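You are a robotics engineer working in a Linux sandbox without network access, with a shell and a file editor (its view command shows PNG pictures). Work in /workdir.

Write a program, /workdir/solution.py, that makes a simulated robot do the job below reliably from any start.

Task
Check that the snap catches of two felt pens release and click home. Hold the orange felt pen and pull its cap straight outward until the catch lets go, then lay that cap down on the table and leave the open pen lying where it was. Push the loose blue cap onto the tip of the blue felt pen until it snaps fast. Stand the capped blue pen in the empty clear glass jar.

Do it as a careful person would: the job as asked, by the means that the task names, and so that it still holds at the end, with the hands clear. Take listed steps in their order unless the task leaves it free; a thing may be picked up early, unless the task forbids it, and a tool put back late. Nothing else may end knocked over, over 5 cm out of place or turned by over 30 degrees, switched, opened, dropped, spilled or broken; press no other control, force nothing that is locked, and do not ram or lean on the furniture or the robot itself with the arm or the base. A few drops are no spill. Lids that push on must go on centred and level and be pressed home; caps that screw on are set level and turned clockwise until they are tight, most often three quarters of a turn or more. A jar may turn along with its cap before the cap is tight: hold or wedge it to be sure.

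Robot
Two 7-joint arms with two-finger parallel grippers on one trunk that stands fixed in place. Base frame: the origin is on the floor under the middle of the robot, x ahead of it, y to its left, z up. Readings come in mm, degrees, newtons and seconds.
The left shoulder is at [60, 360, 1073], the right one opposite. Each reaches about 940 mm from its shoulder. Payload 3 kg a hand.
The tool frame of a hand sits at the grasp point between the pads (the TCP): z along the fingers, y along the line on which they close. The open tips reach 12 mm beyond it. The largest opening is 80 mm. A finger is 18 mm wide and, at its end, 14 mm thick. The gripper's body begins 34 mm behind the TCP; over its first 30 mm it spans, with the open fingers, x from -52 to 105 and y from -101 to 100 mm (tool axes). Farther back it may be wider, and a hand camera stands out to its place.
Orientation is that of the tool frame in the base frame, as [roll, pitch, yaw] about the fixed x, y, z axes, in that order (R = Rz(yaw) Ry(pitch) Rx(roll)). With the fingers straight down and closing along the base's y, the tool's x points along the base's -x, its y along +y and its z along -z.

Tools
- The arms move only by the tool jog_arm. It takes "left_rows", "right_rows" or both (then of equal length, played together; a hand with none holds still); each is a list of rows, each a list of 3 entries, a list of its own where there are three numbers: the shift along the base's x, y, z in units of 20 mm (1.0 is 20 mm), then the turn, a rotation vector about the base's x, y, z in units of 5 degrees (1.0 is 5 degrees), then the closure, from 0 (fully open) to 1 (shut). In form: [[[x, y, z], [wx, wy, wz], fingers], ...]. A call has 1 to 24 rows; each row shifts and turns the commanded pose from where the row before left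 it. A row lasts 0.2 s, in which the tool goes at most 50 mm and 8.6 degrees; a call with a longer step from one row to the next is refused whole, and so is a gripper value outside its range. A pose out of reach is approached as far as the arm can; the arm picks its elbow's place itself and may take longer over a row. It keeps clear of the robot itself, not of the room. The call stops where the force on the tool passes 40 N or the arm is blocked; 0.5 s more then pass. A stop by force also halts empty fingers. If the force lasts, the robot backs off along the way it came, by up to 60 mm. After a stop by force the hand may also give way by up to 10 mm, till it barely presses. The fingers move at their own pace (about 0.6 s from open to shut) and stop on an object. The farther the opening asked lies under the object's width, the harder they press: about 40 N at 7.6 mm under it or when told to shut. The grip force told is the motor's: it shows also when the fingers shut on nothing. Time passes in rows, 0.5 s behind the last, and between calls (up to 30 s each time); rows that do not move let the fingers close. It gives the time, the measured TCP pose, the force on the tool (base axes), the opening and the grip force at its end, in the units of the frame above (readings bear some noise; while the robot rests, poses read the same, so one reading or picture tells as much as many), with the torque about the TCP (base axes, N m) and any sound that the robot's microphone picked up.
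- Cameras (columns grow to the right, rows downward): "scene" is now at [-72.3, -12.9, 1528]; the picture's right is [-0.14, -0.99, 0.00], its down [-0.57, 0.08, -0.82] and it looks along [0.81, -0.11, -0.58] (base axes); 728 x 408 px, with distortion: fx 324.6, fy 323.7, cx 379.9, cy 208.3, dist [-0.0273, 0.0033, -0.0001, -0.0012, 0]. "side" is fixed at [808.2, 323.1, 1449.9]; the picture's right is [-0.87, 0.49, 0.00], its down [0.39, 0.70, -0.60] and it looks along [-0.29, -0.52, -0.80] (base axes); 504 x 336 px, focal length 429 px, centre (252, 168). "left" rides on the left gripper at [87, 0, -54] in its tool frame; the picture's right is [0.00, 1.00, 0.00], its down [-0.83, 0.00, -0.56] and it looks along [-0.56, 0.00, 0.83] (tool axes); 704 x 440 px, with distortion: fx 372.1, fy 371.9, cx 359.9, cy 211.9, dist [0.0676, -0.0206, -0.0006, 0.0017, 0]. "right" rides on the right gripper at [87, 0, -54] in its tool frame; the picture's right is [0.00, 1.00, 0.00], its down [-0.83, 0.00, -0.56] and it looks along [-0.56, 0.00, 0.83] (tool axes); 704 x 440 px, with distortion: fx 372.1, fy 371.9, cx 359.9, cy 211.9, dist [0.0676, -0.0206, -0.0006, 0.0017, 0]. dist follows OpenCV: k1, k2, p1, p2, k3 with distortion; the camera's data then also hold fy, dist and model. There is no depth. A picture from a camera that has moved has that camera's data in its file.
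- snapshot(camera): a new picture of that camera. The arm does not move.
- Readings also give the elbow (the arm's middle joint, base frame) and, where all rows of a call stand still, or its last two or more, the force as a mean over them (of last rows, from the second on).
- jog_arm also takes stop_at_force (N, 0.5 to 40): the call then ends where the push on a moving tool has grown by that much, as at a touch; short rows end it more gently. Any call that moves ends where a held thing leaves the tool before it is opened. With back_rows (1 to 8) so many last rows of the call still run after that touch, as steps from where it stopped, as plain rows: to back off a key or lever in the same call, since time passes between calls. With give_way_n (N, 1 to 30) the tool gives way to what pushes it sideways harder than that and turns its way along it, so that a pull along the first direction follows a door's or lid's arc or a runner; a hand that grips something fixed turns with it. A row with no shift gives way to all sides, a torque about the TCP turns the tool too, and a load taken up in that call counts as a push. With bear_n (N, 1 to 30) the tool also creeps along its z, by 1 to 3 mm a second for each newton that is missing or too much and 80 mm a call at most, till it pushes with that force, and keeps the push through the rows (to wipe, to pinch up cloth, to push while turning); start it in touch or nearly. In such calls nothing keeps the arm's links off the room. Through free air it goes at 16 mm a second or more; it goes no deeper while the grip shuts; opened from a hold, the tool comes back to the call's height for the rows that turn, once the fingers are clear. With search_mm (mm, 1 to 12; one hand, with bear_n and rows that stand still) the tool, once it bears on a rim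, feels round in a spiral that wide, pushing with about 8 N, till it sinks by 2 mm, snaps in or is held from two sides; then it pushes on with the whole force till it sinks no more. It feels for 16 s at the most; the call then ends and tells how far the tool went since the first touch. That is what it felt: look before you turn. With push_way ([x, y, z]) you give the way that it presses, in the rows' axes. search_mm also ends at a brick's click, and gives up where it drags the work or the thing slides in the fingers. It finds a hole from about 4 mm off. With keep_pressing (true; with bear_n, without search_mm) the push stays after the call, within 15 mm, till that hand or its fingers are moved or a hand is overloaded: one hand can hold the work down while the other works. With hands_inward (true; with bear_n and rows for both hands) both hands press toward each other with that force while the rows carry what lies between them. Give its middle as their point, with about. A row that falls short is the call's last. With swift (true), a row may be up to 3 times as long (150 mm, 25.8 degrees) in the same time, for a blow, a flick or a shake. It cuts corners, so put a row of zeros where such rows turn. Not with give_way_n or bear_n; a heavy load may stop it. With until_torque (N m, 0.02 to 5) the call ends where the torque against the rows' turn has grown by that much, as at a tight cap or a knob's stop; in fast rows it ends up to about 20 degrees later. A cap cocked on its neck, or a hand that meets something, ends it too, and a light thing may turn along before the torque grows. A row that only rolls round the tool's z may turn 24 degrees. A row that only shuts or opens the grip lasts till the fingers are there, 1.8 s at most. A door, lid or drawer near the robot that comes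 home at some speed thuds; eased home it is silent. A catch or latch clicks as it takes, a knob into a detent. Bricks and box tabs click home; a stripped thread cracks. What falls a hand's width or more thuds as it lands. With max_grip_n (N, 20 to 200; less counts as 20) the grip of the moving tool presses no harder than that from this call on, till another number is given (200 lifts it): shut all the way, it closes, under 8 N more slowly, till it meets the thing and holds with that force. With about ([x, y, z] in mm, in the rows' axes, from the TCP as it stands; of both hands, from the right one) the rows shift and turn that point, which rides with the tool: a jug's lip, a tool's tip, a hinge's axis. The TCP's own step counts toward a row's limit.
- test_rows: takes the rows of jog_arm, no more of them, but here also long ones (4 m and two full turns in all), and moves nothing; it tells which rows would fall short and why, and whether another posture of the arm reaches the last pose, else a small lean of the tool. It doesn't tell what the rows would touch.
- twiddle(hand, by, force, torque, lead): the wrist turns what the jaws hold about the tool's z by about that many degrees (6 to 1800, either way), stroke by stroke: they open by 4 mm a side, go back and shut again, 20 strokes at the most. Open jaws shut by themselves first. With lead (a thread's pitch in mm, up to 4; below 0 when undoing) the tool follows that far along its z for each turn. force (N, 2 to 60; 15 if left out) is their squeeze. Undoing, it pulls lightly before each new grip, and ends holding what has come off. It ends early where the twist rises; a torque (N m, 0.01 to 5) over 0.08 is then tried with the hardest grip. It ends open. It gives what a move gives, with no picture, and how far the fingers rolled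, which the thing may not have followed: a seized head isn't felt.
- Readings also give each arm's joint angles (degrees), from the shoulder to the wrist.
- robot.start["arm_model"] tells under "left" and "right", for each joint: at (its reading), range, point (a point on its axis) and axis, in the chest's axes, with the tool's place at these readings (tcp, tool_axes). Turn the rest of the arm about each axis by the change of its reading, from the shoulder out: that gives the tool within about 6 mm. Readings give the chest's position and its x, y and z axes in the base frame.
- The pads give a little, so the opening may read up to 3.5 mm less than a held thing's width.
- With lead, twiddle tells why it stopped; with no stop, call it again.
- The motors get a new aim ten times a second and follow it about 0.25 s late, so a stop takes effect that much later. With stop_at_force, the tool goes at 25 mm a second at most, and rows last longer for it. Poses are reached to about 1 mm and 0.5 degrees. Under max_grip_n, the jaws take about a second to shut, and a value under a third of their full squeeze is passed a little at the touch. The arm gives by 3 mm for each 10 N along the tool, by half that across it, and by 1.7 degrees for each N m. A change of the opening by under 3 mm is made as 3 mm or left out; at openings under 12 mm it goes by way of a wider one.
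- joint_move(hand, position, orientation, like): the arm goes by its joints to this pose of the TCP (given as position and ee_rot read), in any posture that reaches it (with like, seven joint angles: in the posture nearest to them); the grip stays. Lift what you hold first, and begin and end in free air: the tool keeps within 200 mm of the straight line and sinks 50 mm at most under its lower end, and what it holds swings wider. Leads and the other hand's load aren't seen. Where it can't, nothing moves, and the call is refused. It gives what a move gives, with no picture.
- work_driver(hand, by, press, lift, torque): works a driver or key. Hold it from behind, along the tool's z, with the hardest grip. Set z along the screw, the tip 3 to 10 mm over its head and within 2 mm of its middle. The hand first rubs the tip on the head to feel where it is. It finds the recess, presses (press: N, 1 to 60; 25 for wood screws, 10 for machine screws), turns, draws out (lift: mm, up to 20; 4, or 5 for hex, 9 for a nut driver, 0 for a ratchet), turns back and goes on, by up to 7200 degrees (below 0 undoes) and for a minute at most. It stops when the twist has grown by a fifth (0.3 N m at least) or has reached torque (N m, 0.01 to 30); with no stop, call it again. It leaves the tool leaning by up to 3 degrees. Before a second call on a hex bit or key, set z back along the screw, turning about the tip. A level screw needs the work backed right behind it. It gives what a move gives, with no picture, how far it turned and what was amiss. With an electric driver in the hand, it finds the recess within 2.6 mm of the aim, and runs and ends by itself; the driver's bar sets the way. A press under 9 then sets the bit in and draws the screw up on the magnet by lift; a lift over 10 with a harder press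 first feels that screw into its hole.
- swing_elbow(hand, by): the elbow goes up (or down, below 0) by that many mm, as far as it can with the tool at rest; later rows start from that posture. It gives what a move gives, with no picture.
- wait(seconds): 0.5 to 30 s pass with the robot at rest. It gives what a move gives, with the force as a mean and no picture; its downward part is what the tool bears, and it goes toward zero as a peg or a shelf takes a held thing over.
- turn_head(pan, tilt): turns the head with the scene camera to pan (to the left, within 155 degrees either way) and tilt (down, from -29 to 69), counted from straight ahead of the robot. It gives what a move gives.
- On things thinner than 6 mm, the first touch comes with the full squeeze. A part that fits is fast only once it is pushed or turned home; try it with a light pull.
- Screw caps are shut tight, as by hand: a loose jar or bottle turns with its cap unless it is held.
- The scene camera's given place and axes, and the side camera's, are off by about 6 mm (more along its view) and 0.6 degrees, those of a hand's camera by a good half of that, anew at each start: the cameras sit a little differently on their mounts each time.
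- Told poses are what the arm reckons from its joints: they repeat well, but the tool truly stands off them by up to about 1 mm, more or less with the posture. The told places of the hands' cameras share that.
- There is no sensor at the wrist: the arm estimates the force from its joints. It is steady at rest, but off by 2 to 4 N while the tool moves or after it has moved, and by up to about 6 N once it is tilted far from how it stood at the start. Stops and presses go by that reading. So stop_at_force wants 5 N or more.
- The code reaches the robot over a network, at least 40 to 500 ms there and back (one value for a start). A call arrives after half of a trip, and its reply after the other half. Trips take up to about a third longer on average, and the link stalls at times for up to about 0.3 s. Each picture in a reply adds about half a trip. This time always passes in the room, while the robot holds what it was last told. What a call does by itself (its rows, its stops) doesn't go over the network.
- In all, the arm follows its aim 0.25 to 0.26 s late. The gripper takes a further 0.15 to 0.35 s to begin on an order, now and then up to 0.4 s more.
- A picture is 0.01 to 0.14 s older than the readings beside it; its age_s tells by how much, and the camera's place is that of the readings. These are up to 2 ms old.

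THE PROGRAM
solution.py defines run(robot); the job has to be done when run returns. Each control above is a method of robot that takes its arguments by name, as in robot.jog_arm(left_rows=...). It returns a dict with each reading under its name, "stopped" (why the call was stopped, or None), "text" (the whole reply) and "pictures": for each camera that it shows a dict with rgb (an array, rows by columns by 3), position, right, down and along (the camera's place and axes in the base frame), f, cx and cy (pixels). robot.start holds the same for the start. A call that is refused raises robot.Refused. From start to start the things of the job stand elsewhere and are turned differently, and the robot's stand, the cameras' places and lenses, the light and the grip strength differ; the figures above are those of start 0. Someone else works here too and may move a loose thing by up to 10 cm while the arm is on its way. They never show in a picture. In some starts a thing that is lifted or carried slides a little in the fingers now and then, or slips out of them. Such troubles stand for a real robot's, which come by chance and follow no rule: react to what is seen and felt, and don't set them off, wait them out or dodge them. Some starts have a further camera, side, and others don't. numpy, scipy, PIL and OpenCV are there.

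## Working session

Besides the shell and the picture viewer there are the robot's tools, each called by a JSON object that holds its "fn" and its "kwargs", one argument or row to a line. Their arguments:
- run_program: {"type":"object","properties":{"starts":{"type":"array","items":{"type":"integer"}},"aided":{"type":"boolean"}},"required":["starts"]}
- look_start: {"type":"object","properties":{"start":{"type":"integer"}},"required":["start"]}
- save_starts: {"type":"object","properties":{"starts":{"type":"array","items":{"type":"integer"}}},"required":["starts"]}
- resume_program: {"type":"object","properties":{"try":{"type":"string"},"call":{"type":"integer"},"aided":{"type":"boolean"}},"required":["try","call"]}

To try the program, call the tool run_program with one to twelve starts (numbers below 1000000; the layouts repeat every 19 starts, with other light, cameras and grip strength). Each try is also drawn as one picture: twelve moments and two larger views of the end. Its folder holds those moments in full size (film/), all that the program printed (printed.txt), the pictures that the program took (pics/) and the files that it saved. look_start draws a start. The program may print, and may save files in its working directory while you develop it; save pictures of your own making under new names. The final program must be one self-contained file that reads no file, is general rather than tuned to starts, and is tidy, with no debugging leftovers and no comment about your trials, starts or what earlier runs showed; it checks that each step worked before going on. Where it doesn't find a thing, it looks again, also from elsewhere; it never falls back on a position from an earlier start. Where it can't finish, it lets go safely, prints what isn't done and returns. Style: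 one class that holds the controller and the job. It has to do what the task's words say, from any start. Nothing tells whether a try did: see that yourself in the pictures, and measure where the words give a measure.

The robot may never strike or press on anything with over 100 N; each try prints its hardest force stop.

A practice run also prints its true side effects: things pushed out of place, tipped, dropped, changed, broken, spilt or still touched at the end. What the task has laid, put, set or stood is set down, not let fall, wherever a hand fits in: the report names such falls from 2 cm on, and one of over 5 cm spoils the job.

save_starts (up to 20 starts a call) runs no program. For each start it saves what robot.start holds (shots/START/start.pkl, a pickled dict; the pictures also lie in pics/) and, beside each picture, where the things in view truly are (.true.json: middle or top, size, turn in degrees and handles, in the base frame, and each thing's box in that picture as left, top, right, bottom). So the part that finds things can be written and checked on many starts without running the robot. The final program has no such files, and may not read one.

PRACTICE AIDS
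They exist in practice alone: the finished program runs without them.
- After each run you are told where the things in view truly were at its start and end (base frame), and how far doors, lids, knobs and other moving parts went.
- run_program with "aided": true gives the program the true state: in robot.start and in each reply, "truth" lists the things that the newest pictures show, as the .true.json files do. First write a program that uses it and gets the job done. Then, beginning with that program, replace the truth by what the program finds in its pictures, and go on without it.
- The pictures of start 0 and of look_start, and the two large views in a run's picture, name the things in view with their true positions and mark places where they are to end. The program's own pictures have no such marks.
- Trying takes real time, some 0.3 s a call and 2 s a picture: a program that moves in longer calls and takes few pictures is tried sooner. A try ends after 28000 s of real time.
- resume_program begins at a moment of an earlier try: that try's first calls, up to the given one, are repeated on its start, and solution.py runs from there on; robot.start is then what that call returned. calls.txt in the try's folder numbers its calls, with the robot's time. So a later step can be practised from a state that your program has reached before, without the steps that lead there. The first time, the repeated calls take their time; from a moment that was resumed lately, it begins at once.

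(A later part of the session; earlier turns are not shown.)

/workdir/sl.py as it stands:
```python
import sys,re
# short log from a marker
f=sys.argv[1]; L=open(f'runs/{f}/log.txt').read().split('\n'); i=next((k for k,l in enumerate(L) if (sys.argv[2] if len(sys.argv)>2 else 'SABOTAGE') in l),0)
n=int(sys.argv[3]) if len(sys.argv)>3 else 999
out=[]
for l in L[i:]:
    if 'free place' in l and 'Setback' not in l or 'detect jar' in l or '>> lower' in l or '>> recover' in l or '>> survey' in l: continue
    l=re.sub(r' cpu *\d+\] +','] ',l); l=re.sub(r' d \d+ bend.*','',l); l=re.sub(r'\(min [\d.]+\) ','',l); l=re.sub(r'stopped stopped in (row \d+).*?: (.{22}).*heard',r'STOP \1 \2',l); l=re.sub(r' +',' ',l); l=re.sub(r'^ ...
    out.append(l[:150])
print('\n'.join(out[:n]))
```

{"fn": "run_program", "kwargs": {
  "starts": [7,19,3,10,24,8,15,22]
}}

```text
start 7: the program ran to its end; ended at 228 s after 159 calls; force stops 0; side effects: none; picture: runs/023_start7/film.png
truly, at the start (base frame, mm): felt pen middle [716.0, 147.0, 727.0], turned -90.0 degrees; felt pen middle [716.0, -150.0, 727.0], turned -90.0 degrees; water jar top [772.0, -63.0, 724.0], turned 65.0 degrees; felt pen lid middle [665.0, 144.0, 728.0], turned -90.0 degrees; felt pen lid middle [700.0, -80.0, 739.0], turned -90.0 degrees; water jar middle [772.0, -63.0, 762.0], turned 65.0 degrees; spin art machine on-off key middle [913.0, -371.0, 755.0], slid to -0.0 (shut 0.0, open 4.0)
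truly, at the end (base frame, mm): felt pen middle [714.0, 149.0, 727.0], turned -87.0 degrees; felt pen middle [769.0, -61.0, 788.0], turned -170.0 degrees; water jar top [772.0, -63.0, 724.0], turned 65.0 degrees; felt pen lid middle [769.0, -61.0, 840.0], turned -110.0 degrees; felt pen lid middle [678.0, 26.0, 728.0], turned 0.0 degrees; water jar middle [772.0, -63.0, 762.0], turned 65.0 degrees; blank plywood gift tag middle [930.0, 168.0, 721.0], turned -90.0 degrees; wooden disc middle [946.0, -152.0, 722.0], turned -90.0 degrees; craft stick frame middle [970.0, 0.0, 722.0], turned -90.0 degrees; spin art machine on-off key middle [913.0, -371.0, 755.0], slid to -0.0 (shut 0.0, open 4.0)
truly, parts that move: spin art machine on-off key slides from 0 (shut) to 4 (open) mm: -0 at the start, -0 to -0 on the way, -0 at the end; spin art machine turntable turns from 0 (shut) to 360 (open) degrees: 0 at the start, 0 to 0 on the way, 0 at the end; glue gun trigger slides from 0 (shut) to 8 (open) mm: -0 at the start, -0 to -0 on the way, -0 at the end; glue gun on-off key slides from 0 (shut) to 4 (open) mm: -0 at the start, -0 to -0 on the way, -0 at the end; spin art machine paint arm turns from 0 (shut) to 90 (open) degrees: 0 at the start, 0 to 0 on the way, 0 at the end
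Displaced orange pen [  2. -87.]
Setback: the orange pen is not where it was.
The job is done.

start 19: the program ran to its end; ended at 182 s after 153 calls; force stops 0; side effects: none; picture: runs/023_start19/film.png
truly, at the start (base frame, mm): felt pen middle [666.0, 97.0, 727.0], turned -90.0 degrees; felt pen middle [666.0, -200.0, 727.0], turned -90.0 degrees; water jar top [740.0, -109.0, 724.0], turned -16.0 degrees; felt pen lid middle [615.0, 94.0, 728.0], turned -90.0 degrees; felt pen lid middle [650.0, -130.0, 739.0], turned -90.0 degrees; blank plywood gift tag middle [880.0, 118.0, 721.0], turned -90.0 degrees; water jar middle [740.0, -109.0, 762.0], turned -16.0 degrees; scratch art board middle [892.0, 290.0, 721.0], turned -90.0 degrees; wooden stylus middle [952.0, 290.0, 724.0], turned -90.0 degrees; ink pad middle [972.0, 118.0, 726.0], turned -90.0 degrees; craft stick frame middle [920.0, -50.0, 722.0], turned -90.0 degrees; fish picture disc middle [940.0, 390.0, 721.0], turned -90.0 degrees; clay slug middle [1020.0, 198.0, 735.0], turned -90.0 degrees; clay slug middle [1020.0, 250.0, 735.0], turned -90.0 degrees
truly, at the end (base frame, mm): felt pen middle [665.0, 99.0, 727.0], turned -87.0 degrees; felt pen middle [739.0, -106.0, 788.0], turned -131.0 degrees; water jar top [740.0, -109.0, 724.0], turned -16.0 degrees; felt pen lid middle [739.0, -106.0, 840.0], turned -110.0 degrees; water jar middle [740.0, -109.0, 762.0], turned -16.0 degrees; felt pen lid middle [672.0, 14.0, 728.0], turned 0.0 degrees; blank plywood gift tag middle [880.0, 118.0, 721.0], turned -90.0 degrees; wooden disc middle [896.0, -202.0, 722.0], turned -90.0 degrees
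truly, parts that move: spin art machine on-off key slides from 0 (shut) to 4 (open) mm: -0 at the start, -0 to -0 on the way, -0 at the end; glue gun on-off key slides from 0 (shut) to 4 (open) mm: -0 at the start, -0 to -0 on the way, -0 at the end; spin art machine turntable turns from 0 (shut) to 360 (open) degrees: 0 at the start, 0 to 0 on the way, 0 at the end; glue gun trigger slides from 0 (shut) to 8 (open) mm: -0 at the start, -0 to -0 on the way, -0 at the end
Displaced orange pen [ 3. 72.]
Setback: the orange pen is not where it was.
The job is done.

start 3: the program ran to its end; ended at 251 s after 183 calls; force stops 0; side effects: none; picture: runs/023_start3/film.png
truly, at the start (base frame, mm): felt pen middle [716.0, 97.0, 727.0], turned -90.0 degrees; felt pen middle [716.0, -200.0, 727.0], turned -90.0 degrees; water jar top [845.0, -199.0, 724.0], turned -135.0 degrees; felt pen lid middle [665.0, 94.0, 728.0], turned -90.0 degrees; felt pen lid middle [700.0, -130.0, 739.0], turned -90.0 degrees; blank plywood gift tag middle [930.0, 118.0, 721.0], turned -90.0 degrees; scratch art board middle [942.0, 290.0, 721.0], turned -90.0 degrees
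truly, at the end (base frame, mm): felt pen middle [715.0, 97.0, 727.0], turned -87.0 degrees; felt pen middle [843.0, -200.0, 788.0], turned 55.0 degrees; water jar top [845.0, -199.0, 724.0], turned -135.0 degrees; felt pen lid middle [844.0, -200.0, 840.0], turned -93.0 degrees; water jar middle [845.0, -199.0, 762.0], turned -135.0 degrees; felt pen lid middle [697.0, -5.0, 728.0], turned -30.0 degrees; wooden disc middle [946.0, -202.0, 722.0], turned -90.0 degrees; spin art machine on-off key middle [913.0, -421.0, 755.0], slid to -0.0 (shut 0.0, open 4.0); blank plywood gift tag middle [930.0, 118.0, 721.0], turned -90.0 degrees; scratch art board middle [942.0, 290.0, 721.0], turned -90.0 degrees; rechargeable cell middle [1035.0, -289.0, 768.0], turned -90.0 degrees; craft stick frame middle [970.0, -50.0, 722.0], turned -90.0 degrees; glue gun trigger middle [1075.0, -75.0, 812.0], slid to -0.0 (shut 0.0, open 8.0); wooden disc middle [1046.0, -202.0, 722.0], turned -90.0 degrees; wooden stylus middle [1002.0, 290.0, 724.0], turned -90.0 degrees; glue gun middle [1075.0, -56.0, 796.0], turned -90.0 degrees
truly, parts that move: spin art machine on-off key slides from 0 (shut) to 4 (open) mm: -0 at the start, -0 to -0 on the way, -0 at the end; glue gun on-off key slides from 0 (shut) to 4 (open) mm: -0 at the start, -0 to -0 on the way, -0 at the end; spin art machine turntable turns from 0 (shut) to 360 (open) degrees: 0 at the start, 0 to 0 on the way, 0 at the end; glue gun trigger slides from 0 (shut) to 8 (open) mm: -0 at the start, -0 to -0 on the way, -0 at the end
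Displaced blue cap [14. 29.]
Setback: the blue cap is not where it was.
The job is done.

start 10: the program ran to its end; ended at 465 s after 357 calls; force stops 0; side effects: none; picture: runs/023_start10/film.png
truly, at the start (base frame, mm): felt pen middle [666.0, 197.0, 727.0], turned -90.0 degrees; felt pen middle [666.0, -100.0, 727.0], turned -90.0 degrees; water jar top [681.0, 110.0, 724.0], turned -144.0 degrees; felt pen lid middle [615.0, 194.0, 728.0], turned -90.0 degrees; water jar middle [681.0, 110.0, 762.0], turned -144.0 degrees; felt pen lid middle [650.0, -30.0, 739.0], turned -90.0 degrees; spin art machine on-off key middle [863.0, -321.0, 755.0], slid to -0.0 (shut 0.0, open 4.0); blank plywood gift tag middle [880.0, 218.0, 721.0], turned -90.0 degrees; scratch art board middle [892.0, 390.0, 721.0], turned -90.0 degrees
truly, at the end (base frame, mm): felt pen middle [675.0, 197.0, 727.0], turned -87.0 degrees; felt pen middle [672.0, 111.0, 788.0], turned 165.0 degrees; water jar top [671.0, 114.0, 724.0], turned -154.0 degrees; felt pen lid middle [672.0, 110.0, 840.0], turned 36.0 degrees; felt pen lid middle [673.0, 254.0, 728.0], turned 120.0 degrees; water jar middle [671.0, 114.0, 762.0], turned -154.0 degrees; spin art machine on-off key middle [863.0, -321.0, 755.0], slid to -0.0 (shut 0.0, open 4.0); blank plywood gift tag middle [880.0, 218.0, 721.0], turned -90.0 degrees; wooden disc middle [896.0, -102.0, 722.0], turned -90.0 degrees; scratch art board middle [892.0, 390.0, 721.0], turned -90.0 degrees; rechargeable cell middle [985.0, -189.0, 768.0], turned -90.0 degrees; ink pad middle [972.0, 218.0, 726.0], turned -90.0 degrees; wooden stylus middle [952.0, 390.0, 724.0], turned -90.0 degrees; craft stick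 frame middle [920.0, 50.0, 722.0], turned -90.0 degrees; spin art machine turntable middle [985.0, -315.0, 758.0], turned to 0.0 degrees (shut 0.0, open 360.0); wooden disc middle [996.0, -102.0, 722.0], turned -90.0 degrees
truly, parts that move: spin art machine on-off key slides from 0 (shut) to 4 (open) mm: -0 at the start, -0 to -0 on the way, -0 at the end; spin art machine turntable turns from 0 (shut) to 360 (open) degrees: 0 at the start, 0 to 0 on the way, 0 at the end; glue gun on-off key slides from 0 (shut) to 4 (open) mm: -0 at the start, -0 to -0 on the way, -0 at the end; glue gun trigger slides from 0 (shut) to 8 (open) mm: -0 at the start, -0 to -0 on the way, -0 at the end
Displaced blue cap [-33. -29.]
Setback: the blue cap is not where it was.
Setback: the blue pen slipped out of the right hand.
Setback: not everything is where it belongs.
Setback: the blue pen was not found.
Setback: the blue pen was not found.
The job is done.

start 24: the program ran to its end; ended at 171 s after 156 calls; force stops 0; side effects: none; picture: runs/023_start24/film.png
truly, at the start (base frame, mm): felt pen middle [716.0, 146.0, 727.0], turned -90.0 degrees; felt pen middle [716.0, -150.0, 727.0], turned -90.0 degrees; water jar top [822.0, 60.0, 724.0], turned -42.0 degrees; felt pen lid middle [665.0, 144.0, 728.0], turned -90.0 degrees; felt pen lid middle [700.0, -80.0, 739.0], turned -90.0 degrees; water jar middle [822.0, 60.0, 762.0], turned -42.0 degrees; scratch art board middle [942.0, 340.0, 721.0], turned -90.0 degrees; blank plywood gift tag middle [930.0, 168.0, 721.0], turned -90.0 degrees; wooden stylus middle [1002.0, 340.0, 724.0], turned -90.0 degrees
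truly, at the end (base frame, mm): felt pen middle [715.0, 147.0, 727.0], turned -87.0 degrees; felt pen middle [820.0, 61.0, 788.0], turned -50.0 degrees; water jar top [822.0, 60.0, 724.0], turned -42.0 degrees; felt pen lid middle [819.0, 61.0, 840.0], turned -49.0 degrees; water jar middle [822.0, 60.0, 762.0], turned -42.0 degrees; felt pen lid middle [694.0, -13.0, 728.0], turned -32.0 degrees; spin art machine on-off key middle [913.0, -371.0, 755.0], slid to -0.0 (shut 0.0, open 4.0); wooden disc middle [946.0, -152.0, 722.0], turned -90.0 degrees; blank plywood gift tag middle [930.0, 168.0, 721.0], turned -90.0 degrees; rechargeable cell middle [1035.0, -239.0, 768.0], turned -90.0 degrees; scratch art board middle [942.0, 340.0, 721.0], turned -90.0 degrees; craft stick frame middle [970.0, 0.0, 722.0], turned -90.0 degrees; spin art machine turntable middle [1035.0, -365.0, 758.0], turned to 0.0 degrees (shut 0.0, open 360.0); spin art machine middle [1017.0, -356.0, 769.0], turned -90.0 degrees; wooden disc middle [1046.0, -152.0, 722.0], turned -90.0 degrees; ink pad middle [1022.0, 168.0, 726.0], turned -90.0 degrees
truly, parts that move: glue gun trigger slides from 0 (shut) to 8 (open) mm: -0 at the start, -0 to -0 on the way, -0 at the end; glue gun on-off key slides from 0 (shut) to 4 (open) mm: -0 at the start, -0 to -0 on the way, -0 at the end; spin art machine on-off key slides from 0 (shut) to 4 (open) mm: -0 at the start, -0 to -0 on the way, -0 at the end; spin art machine turntable turns from 0 (shut) to 360 (open) degrees: 0 at the start, 0 to 0 on the way, 0 at the end
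Displaced blue pen [-19.  32.]
Setback: the blue pen is not where it was.
The job is done.

start 8: the program ran to its end; ended at 273 s after 189 calls; force stops 0; side effects: none; picture: runs/023_start8/film.png
truly, at the start (base frame, mm): felt pen middle [666.0, 146.0, 727.0], turned -90.0 degrees; felt pen middle [666.0, -150.0, 727.0], turned -90.0 degrees; water jar top [698.0, 12.0, 724.0], turned -19.0 degrees; felt pen lid middle [650.0, -80.0, 739.0], turned -90.0 degrees; felt pen lid middle [615.0, 144.0, 728.0], turned -90.0 degrees; spin art machine on-off key middle [863.0, -371.0, 755.0], slid to -0.0 (shut 0.0, open 4.0); water jar middle [698.0, 12.0, 762.0], turned -19.0 degrees; wooden disc middle [896.0, -152.0, 722.0], turned -90.0 degrees; rechargeable cell middle [985.0, -239.0, 768.0], turned -90.0 degrees; spin art machine turntable middle [985.0, -365.0, 758.0], turned to 0.0 degrees (shut 0.0, open 360.0); spin art machine middle [967.0, -356.0, 769.0], turned -90.0 degrees
truly, at the end (base frame, mm): felt pen middle [670.0, 155.0, 727.0], turned -87.0 degrees; felt pen middle [700.0, 12.0, 788.0], turned -30.0 degrees; water jar top [698.0, 12.0, 724.0], turned -19.0 degrees; felt pen lid middle [700.0, 12.0, 840.0], turned -162.0 degrees; felt pen lid middle [629.0, 84.0, 728.0], turned -90.0 degrees; water jar middle [698.0, 12.0, 762.0], turned -19.0 degrees; blank plywood gift tag middle [880.0, 168.0, 721.0], turned -90.0 degrees; wooden disc middle [896.0, -152.0, 722.0], turned -90.0 degrees
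truly, parts that move: spin art machine on-off key slides from 0 (shut) to 4 (open) mm: -0 at the start, -0 to -0 on the way, -0 at the end; spin art machine turntable turns from 0 (shut) to 360 (open) degrees: 0 at the start, 0 to 0 on the way, 0 at the end; glue gun trigger slides from 0 (shut) to 8 (open) mm: -0 at the start, -0 to -0 on the way, -0 at the end; glue gun on-off key slides from 0 (shut) to 4 (open) mm: -0 at the start, -0 to -0 on the way, -0 at the end
Displaced jar [-65. -18.]
Setback: the jar is not where it was.
Setback: the blue pen slipped out of the left hand.
The job is done.

start 15: the program ran to its end; ended at 245 s after 193 calls; force stops 0; side effects: none; picture: runs/023_start15/film.png
truly, at the start (base frame, mm): felt pen middle [716.0, 96.0, 727.0], turned -90.0 degrees; felt pen middle [716.0, -200.0, 727.0], turned -90.0 degrees; water jar top [674.0, -60.0, 724.0], turned 163.0 degrees; felt pen lid middle [665.0, 94.0, 728.0], turned -90.0 degrees; water jar middle [674.0, -60.0, 762.0], turned 163.0 degrees; felt pen lid middle [700.0, -130.0, 739.0], turned -90.0 degrees; blank plywood gift tag middle [930.0, 118.0, 721.0], turned -90.0 degrees; scratch art board middle [942.0, 290.0, 721.0], turned -90.0 degrees
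truly, at the end (base frame, mm): felt pen middle [716.0, 97.0, 727.0], turned -87.0 degrees; felt pen middle [672.0, -59.0, 788.0], turned 152.0 degrees; water jar top [674.0, -60.0, 724.0], turned 163.0 degrees; felt pen lid middle [672.0, -59.0, 840.0], turned -45.0 degrees; water jar middle [674.0, -60.0, 762.0], turned 163.0 degrees; felt pen lid middle [722.0, 26.0, 728.0], turned -60.0 degrees; blank plywood gift tag middle [930.0, 118.0, 721.0], turned -90.0 degrees; wooden disc middle [946.0, -202.0, 722.0], turned -90.0 degrees
truly, parts that move: spin art machine on-off key slides from 0 (shut) to 4 (open) mm: -0 at the start, -0 to -0 on the way, -0 at the end; glue gun trigger slides from 0 (shut) to 8 (open) mm: -0 at the start, -0 to -0 on the way, -0 at the end; glue gun on-off key slides from 0 (shut) to 4 (open) mm: -0 at the start, -0 to -0 on the way, -0 at the end; spin art machine turntable turns from 0 (shut) to 360 (open) degrees: 0 at the start, 0 to 0 on the way, 0 at the end
Displaced jar [ -1. -99.]
Setback: the jar is not where it was.
The job is done.

start 22: the program ran to its end; ended at 275 s after 187 calls; force stops 0; side effects: none; picture: runs/023_start22/film.png
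truly, at the start (base frame, mm): felt pen middle [716.0, 97.0, 727.0], turned -90.0 degrees; felt pen middle [716.0, -200.0, 727.0], turned -90.0 degrees; water jar top [845.0, -199.0, 724.0], turned -135.0 degrees; felt pen lid middle [665.0, 94.0, 728.0], turned -90.0 degrees; felt pen lid middle [700.0, -130.0, 739.0], turned -90.0 degrees; water jar middle [845.0, -199.0, 762.0], turned -135.0 degrees; spin art machine on-off key middle [913.0, -421.0, 755.0], slid to -0.0 (shut 0.0, open 4.0); blank plywood gift tag middle [930.0, 118.0, 721.0], turned -90.0 degrees
truly, at the end (base frame, mm): felt pen middle [714.0, 98.0, 727.0], turned -87.0 degrees; felt pen middle [843.0, -200.0, 788.0], turned 160.0 degrees; water jar top [845.0, -199.0, 724.0], turned -135.0 degrees; felt pen lid middle [843.0, -200.0, 840.0], turned -43.0 degrees; water jar middle [845.0, -199.0, 762.0], turned -135.0 degrees; felt pen lid middle [697.0, -5.0, 728.0], turned -30.0 degrees; wooden disc middle [946.0, -202.0, 722.0], turned -90.0 degrees; blank plywood gift tag middle [930.0, 118.0, 721.0], turned -90.0 degrees; spin art machine on-off key middle [913.0, -421.0, 755.0], slid to -0.0 (shut 0.0, open 4.0); scratch art board middle [942.0, 290.0, 721.0], turned -90.0 degrees; rechargeable cell middle [1035.0, -289.0, 768.0], turned -90.0 degrees; craft stick frame middle [970.0, -50.0, 722.0], turned -90.0 degrees; wooden stylus middle [1002.0, 290.0, 724.0], turned -90.0 degrees; glue gun trigger middle [1075.0, -75.0, 812.0], slid to -0.0 (shut 0.0, open 8.0); wooden disc middle [1046.0, -202.0, 722.0], turned -90.0 degrees; ink pad middle [1022.0, 118.0, 726.0], turned -90.0 degrees
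truly, parts that move: spin art machine on-off key slides from 0 (shut) to 4 (open) mm: -0 at the start, -0 to -0 on the way, -0 at the end; glue gun on-off key slides from 0 (shut) to 4 (open) mm: -0 at the start, -0 to -0 on the way, -0 at the end; spin art machine turntable turns from 0 (shut) to 360 (open) degrees: 0 at the start, 0 to 0 on the way, 0 at the end; glue gun trigger slides from 0 (shut) to 8 (open) mm: -0 at the start, -0 to -0 on the way, -0 at the end
Displaced jar [-99.  -2.]
Setback: the jar is not where it was.
The job is done.
```

```bash
cd /workdir; python3 sl.py 023_start10 'Setback: the blue cap is not' 120 | grep -v "shift\|detect orange" | cut -c1-165
```

```text
Setback: the blue cap is not where it was.
[#101] let go left [610.1 -44.3 849.5] [1.4, -1.0, -1.6] 
[#102] let go right [ 667.3 -333. 899.9] [0.2, -1.0, 2.3] 
[#109] detect blue pen 0.88 at [ 668.2 -101.2 727.7] ax [-1. 0. -0.]
[#109] detect blue cap 1.0 at [651.6 -31.2 739.8] ax [0. 0. 1.]
[#109] >> push_cap_on
[#109] >> pick left blue cap
[#113] travel left to the blue cap cost 2.5 [652. -31. 851.] z [-0. -0. -1.] x [-0.97 -0.26 0. ]
[#114] there True blue cap at [650.5 -30.4 739.9] ax [-0. 0. 1.] table 720.5
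[#116] travel left to the blue cap cost 2.4 [651. -30. 796.] z [ 0. -0. -1.] x [-0.97 -0.26 0. ]
[#117] there True blue cap at [651.6 -29.8 739.6] ax [-0. 0. 1.] table 720.5
[#121] seized left 15.6 30.9 off [-1. -0.1 0.8 -0.2 -0.1 0.4]
[#123] inspect left blue cap sup 0.89 change [-0.3 -0.1 -0. -0. -1.1 -0. ] at [651.5 -29.8 784.9] ax [-0.02 -0. 1. ]
[#123] >> pick right blue pen
[#127] travel right to the blue pen cost 1.8 [ 691. -102. 834.] z [ 0. 0. -1.] x [-1. 0.01 -0. ]
[#128] there True blue pen at [ 668.3 -100.7 726.7] ax [-1. 0. -0.] table 720.5
[#130] travel right to the blue pen cost 1.8 [689. -99. 778.] z [-0.01 -0. -1. ] x [-1. -0. 0.01]
[#131] there True blue pen at [ 668.1 -100.6 727.5] ax [-1. 0. -0.] table 719.7
[#135] seized right 12.2 30.5 off [ 0.6 -0.2 1.2 0.5 -0.2 -0.1]
[#137] inspect right blue pen sup 0.87 change [ 0.1 0.1 2.9 -0. -0.9 0.1] at [ 669. -100.3 770.4] ax [-1. 0.01 -0.02]
[#137] >> meet right
[#141] STOP row 6 the held thing left th None
Setback: the blue pen slipped out of the right hand.
[#141] let go right [686.4 -41.6 807.6] [0.2, 0.6, -0.5] 
[#148] detect blue pen 1.0 at [690.2 -11.2 727.9] ax [-0.9 0.43 -0. ]
[#148] >> push_cap_on
[#148] >> pick right blue pen
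[#150] travel right to the blue pen cost 2.3 [710. -20. 834.] z [-0. -0. -1.] x [-0.91 0.42 0. ]
[#151] there True blue pen at [689.4 -11.1 727. ] ax [-0.9 0.43 -0. ] table 720.5
[#153] travel right to the blue pen cost 2.1 [709. -21. 779.] z [ 0. 0. -1.] x [-0.91 0.42 0. ]
[#154] there True blue pen at [689.5 -11.1 727.8] ax [-0.9 0.43 -0. ] table 720.0
[#158] seized right 12.5 30.8 off [-0.4 0.5 -0.4 0. 0. 0.1]
[#160] inspect right blue pen sup 0.84 change [-0.7 0. 1.5 -0. -0.5 -0. ] at [690. -11.2 771.9] ax [-0.91 0.42 -0.01]
[#160] >> meet right
[#162] travel right to meet the other cost 2.6 [664. 6. 809.] z [ 0.22 0.8 -0.56] x [-0.22 0.6 0.77]
[#164] travel left to the other's blue pen cost 0.8 [634. 100. 916.] z [ 0.21 -0.62 -0.76] x [-0.67 -0.66 0.35]
[#165] inspect right blue pen sup 0.80 change [-0. 0.1 0. -0. 0. 0. ] at [661.1 24.5 821.2] ax [-0.22 0.6 0.77]
[#166] inspect left blue cap sup 0.94 change [-0.2 0. 0.3 -0. 0. -0. ] at [636.8 93.2 907.3] ax [-0.22 0.6 0.77]
[#166] sight left [ 0.4 1.4 -0.1 -0.1 -0.5 0.3] at [661.8 25.8 821.2] ax [-0.23 0.6 0.77]
[#168] inspect left blue cap sup 0.94 change [-0.1 0. 0. -0.1 0. -0. ] at [640.2 82.1 892.9] ax [-0.23 0.6 0.77]
[#168] sight left [ 1.1 1.2 0.5 -0.1 -0.2 0.1] at [661.5 26.1 821.4] ax [-0.23 0.6 0.76]
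[#175] stopped None heard snap
[#177] let go right [663.4 5.5 808.2] [-0.1, -0.6, -2.4] 
[#179] >> stand_in_jar
[#180] inspect left blue pen sup 0.96 change [-0.8 0.1 0.8 -0.3 2.2 -0. ] at [661. 25.2 821.1] ax [-0.2 0.63 0.75]
[#185] travel left to set the blue pen down cost 0.0 [679. 106. 961.] z [-0.01 -0.02 -1. ] x [ 0.17 0.98 -0.02]
[#186] inspect left blue pen sup 0.92 change [ 0.2 -0. -0.2 0. -0.1 -0. ] at [678.8 103.2 899.6] ax [-0. 0. 1.]
[#186] there True jar at [681.1 112.4 766.3] ax [-0. 0. 1.] table 720.8
[#188] inspect left blue pen sup 0.93 change [ 0.1 -0. -0.1 0. -0. -0. ] at [681.1 113.1 885.9] ax [-0. -0. 1.]
[#188] there True jar at [681.3 113.2 767.5] ax [-0. 0. 1.] table 720.8
[#190] inspect left blue pen sup 0.92 change [ 0.1 0. -0.1 0. -0.1 0. ] at [681.5 112.8 853.5] ax [0. 0.01 1. ]
[#190] there True jar at [681.4 113.5 767.2] ax [-0. 0. 1.] table 720.8
[#192] inspect left blue pen sup 0.82 change [ 0.1 -0. -0.1 -0. -0. 0. ] at [681.4 112.6 812.9] ax [-0. -0. 1.]
[#192] there True jar at [681.5 112.9 766.4] ax [-0. 0. 1.] table 720.8
[#195] STOP row 13 the force on the tool None
[#195] let go left [682.7 113.9 850.8] [-0.6, -2.1, 0.2] [682.2 112.7 820.2]
[#197] >> check_result
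[#203] in jar False at [681.5 112.9 791.7] ax [-0. 0. 1.]
[#203] detect blue pen 0.0 
[#209] in jar False at [681.5 112.9 791.7] ax [-0. 0. 1.]
[#209] detect blue pen 0.0 
[#215] in jar False at [681.5 112.9 791.7] ax [-0. 0. 1.]
[#215] detect blue pen 0.0 
[#221] in jar False at [681.5 112.9 791.7] ax [-0. 0. 1.]
[#221] detect blue pen 0.0 
[#227] in jar False at [681.5 112.9 791.7] ax [-0. 0. 1.]
[#227] detect blue pen 0.0 
Setback: not everything is where it belongs.
[#227] let go left [ 423.8 204.7 1029. ] [-0.8, 1.0, -3.2] 
[#228] let go right [ 417.1 -53.8 1034.3] [0.8, -0.1, 1.3] 
[#235] in jar False at [681.5 112.9 791.7] ax [-0. 0. 1.]
[#235] detect blue pen 0.0 
[#241] in jar False at [681.5 112.9 791.7] ax [-0. 0. 1.]
[#241] detect blue pen 0.0 
[#247] in jar False at [681.5 112.9 791.7] ax [-0. 0. 1.]
[#247] detect blue pen 0.0 
[#253] in jar False at [681.5 112.9 791.7] ax [-0. 0. 1.]
[#253] detect blue pen 0.0 
[#259] in jar False at [681.5 112.9 791.7] ax [-0. 0. 1.]
[#259] detect blue pen 0.0 
[#259] >> stand_in_jar
Setback: the blue pen was not found.
[#259] let go left [ 417.7 213.6 1024.9] [0.0, -0.6, -1.8] 
[#260] let go right [ 412.1 -47.9 1009.7] [2.6, -0.8, 0.7] 
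[#267] in jar False at [681.5 112.9 791.7] ax [-0. 0. 1.]
[#267] detect blue pen 0.0 
[#273] in jar False at [681.5 112.9 791.7] ax [-0. 0. 1.]
[#273] detect blue pen 0.0 
[#279] in jar False at [681.5 112.9 791.7] ax [-0. 0. 1.]
[#279] detect blue pen 0.0 
[#285] in jar False at [681.5 112.9 791.7] ax [-0. 0. 1.]
[#285] detect blue pen 0.0 
[#291] in jar False at [681.5 112.9 791.7] ax [-0. 0. 1.]
[#291] detect blue pen 0.0 
[#291] >> stand_in_jar
Setback: the blue pen was not found.
[#291] let go left [ 400.4 207.5 1011.8] [0.4, 0.6, -0.7] 
[#292] let go right [ 409.3 -58.5 1033.4] [1.9, 1.9, 0.9] 
[#299] in jar False at [681.5 112.9 791.7] ax [-0. 0. 1.]
[#299] detect blue pen 0.85 at [678.5 390.3 728.8] ax [0.92 0.39 0. ]
```

```bash
cd /workdir && python3 sl.py 023_start10 '#195' 140
```

```text
[#195] STOP row 13 the force on the tool None
[#195] let go left [682.7 113.9 850.8] [-0.6, -2.1, 0.2] [682.2 112.7 820.2]
[#197] >> check_result
[#203] detect orange pen 0.9 at [674.7 197.1 727.1] ax [-1. -0.06 0. ]
[#203] detect orange cap 1.0 at [670.3 252.8 730.4] ax [ 0.87 0.49 -0. ]
[#203] in jar False at [681.5 112.9 791.7] ax [-0. 0. 1.]
[#203] detect blue pen 0.0 
[#209] detect orange cap 1.0 at [672.5 253.7 727.8] ax [ 0.86 0.51 -0. ]
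[#209] in jar False at [681.5 112.9 791.7] ax [-0. 0. 1.]
[#209] detect blue pen 0.0 
[#215] in jar False at [681.5 112.9 791.7] ax [-0. 0. 1.]
[#215] detect blue pen 0.0 
[#221] in jar False at [681.5 112.9 791.7] ax [-0. 0. 1.]
[#221] detect blue pen 0.0 
[#227] in jar False at [681.5 112.9 791.7] ax [-0. 0. 1.]
[#227] detect blue pen 0.0 
Setback: not everything is where it belongs.
[#227] let go left [ 423.8 204.7 1029. ] [-0.8, 1.0, -3.2] 
[#228] let go right [ 417.1 -53.8 1034.3] [0.8, -0.1, 1.3] 
[#235] in jar False at [681.5 112.9 791.7] ax [-0. 0. 1.]
[#235] detect blue pen 0.0 
[#241] in jar False at [681.5 112.9 791.7] ax [-0. 0. 1.]
[#241] detect blue pen 0.0 
[#247] in jar False at [681.5 112.9 791.7] ax [-0. 0. 1.]
[#247] detect blue pen 0.0 
[#253] in jar False at [681.5 112.9 791.7] ax [-0. 0. 1.]
[#253] detect blue pen 0.0 
[#259] in jar False at [681.5 112.9 791.7] ax [-0. 0. 1.]
[#259] detect blue pen 0.0 
[#259] detect orange pen 0.96 at [673.8 199.3 728.3] ax [-1. -0.05 0. ]
[#259] detect orange cap 1.0 at [676.7 252.9 729.3] ax [ 0.87 0.49 -0. ]
[#259] >> stand_in_jar
Setback: the blue pen was not found.
[#259] let go left [ 417.7 213.6 1024.9] [0.0, -0.6, -1.8] 
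[#260] let go right [ 412.1 -47.9 1009.7] [2.6, -0.8, 0.7] 
[#267] in jar False at [681.5 112.9 791.7] ax [-0. 0. 1.]
[#267] detect blue pen 0.0 
[#273] in jar False at [681.5 112.9 791.7] ax [-0. 0. 1.]
[#273] detect blue pen 0.0 
[#279] in jar False at [681.5 112.9 791.7] ax [-0. 0. 1.]
[#279] detect blue pen 0.0 
[#285] in jar False at [681.5 112.9 791.7] ax [-0. 0. 1.]
[#285] detect blue pen 0.0 
[#291] in jar False at [681.5 112.9 791.7] ax [-0. 0. 1.]
[#291] detect blue pen 0.0 
[#291] detect orange pen 1.0 at [676.7 196.9 727.4] ax [-1. -0.06 0. ]
[#291] detect orange cap 1.0 at [676.6 252.9 729. ] ax [0.88 0.48 0. ]
[#291] >> stand_in_jar
Setback: the blue pen was not found.
[#291] let go left [ 400.4 207.5 1011.8] [0.4, 0.6, -0.7] 
[#292] let go right [ 409.3 -58.5 1033.4] [1.9, 1.9, 0.9] 
[#299] in jar False at [681.5 112.9 791.7] ax [-0. 0. 1.]
[#299] detect blue pen 0.85 at [678.5 390.3 728.8] ax [0.92 0.39 0. ]
[#299] detect orange pen 0.95 at [674.3 197.3 727.5] ax [-1. -0.06 0. ]
[#299] detect orange cap 1.0 at [666.5 250.9 730.6] ax [0.88 0.47 0. ]
[#299] >> stand_in_jar
[#299] >> pick left blue pen
[#301] travel left to the blue pen cost 2.8 [664. 383. 836.] z [-0. -0. -1.] x [-0.93 -0.38 0. ]
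[#302] there True blue pen at [682.2 390.5 728.3] ax [0.92 0.38 0. ] table 720.8
[#304] travel left to the blue pen cost 2.6 [668. 386. 780.] z [ 0. -0. -1.] x [-0.92 -0.39 0. ]
[#305] there True blue pen at [682.4 391.1 728.3] ax [0.92 0.38 0. ] table 720.6
[#309] seized left 12.2 30.9 off [-0. 0.5 0.1 0.3 -0.1 -0.3]
[#311] inspect left blue pen sup 0.76 change [-0.8 -0.2 -0.1 -0. -1.3 -0.1] at [683.5 392.1 773.1] ax [0.92 0.38 0.03]
[#311] >> hand_over blue pen end
[#311] >> meet left
[#315] travel left to meet the other cost 3.8 [616. 23. 829.] z [ 0.25 -0.47 -0.85] x [-0.41 0.74 -0.53]
[#317] travel right to the other's blue pen cost 2.9 [660. -68. 909.] z [-0.22 0.57 -0.79] x [-0.59 0.57 0.58]
[#318] inspect left blue pen sup 0.73 change [-0.6 0.2 -3. -0. -3. -0.2] at [624.1 8.9 833. ] ax [ 0.39 -0.7 0.59]
[#319] sight right [ 2.1 -2.7 -4.2 0.7 -0.5 -1. ] at [626.8 6.7 829. ] ax [ 0.38 -0.72 0.59]
[#321] sight right [ 2. -2.4 -4.2 0.8 -0.4 -1. ] at [626.7 6.6 828.7] ax [ 0.38 -0.72 0.59]
[#325] seized right 15.6 31.3 off [ 0. -0.8 0.3 -0. -0.1 -0.2]
[#325] let go left [615.9 23.9 829.1] [0.6, -1.9, -1.3] [619. 17.7 800. ]
[#328] inspect right blue pen sup 1.00 change [ 1.3 -0.2 1.2 0.2 3.8 -0.1] at [625.5 7.8 830.9] ax [ 0.41 -0.74 0.53]
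[#333] travel right to set the blue pen down cost 0.7 [674. 110. 961.] z [-0.01 0.41 -0.91] x [-0.01 -0.91 -0.41]
[#334] inspect right blue pen sup 0.97 change [ 0. 0.1 0. -0.1 -0.1 0. ] at [674. 111.9 898.9] ax [ 0.01 -0.01 1. ]
[#334] there True jar at [673. 114.7 764.5] ax [-0. -0. 1.] table 720.6
[#336] inspect right blue pen sup 0.97 change [-0. 0. 0. 0. 0. -0.] at [672.7 114.8 884.7] ax [-0. -0. 1.]
[#336] there True jar at [672.8 112.2 766.3] ax [-0. -0. 1.] table 720.6
[#338] inspect right blue pen sup 0.97 change [-0. 0. 0. -0. 0. 0.] at [672.9 113. 852.1] ax [-0. 0.01 1. ]
[#338] there True jar at [672.6 110.9 766.9] ax [-0. -0. 1.] table 720.6
[#340] inspect right blue pen sup 0.73 change [ 0.2 0. -0.1 0. 0.3 -0. ] at [672.9 109.7 812.4] ax [-0. 0.01 1. ]
[#340] there True jar at [672.8 110.4 766.2] ax [-0. -0. 1.] table 720.6
[#343] STOP row 15 the force on the tool None
[#343] let go right [672.8 108.2 851.8] [1.1, 1.3, 1.4] [672.6 110.2 820.4]
[#345] >> check_result
[#351] detect orange pen 0.9 at [674.4 197.1 727.2] ax [-1. -0.06 0. ]
[#351] detect orange cap 1.0 at [670.3 252.9 730.5] ax [ 0.86 0.5 -0. ]
[#351] in jar True at [674. 110.5 789.6] ax [ 0.01 -0.01 1. ]
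[#357] detect orange cap 1.0 at [671.7 253.5 728.4] ax [0.85 0.52 0. ]
The job is done.
```

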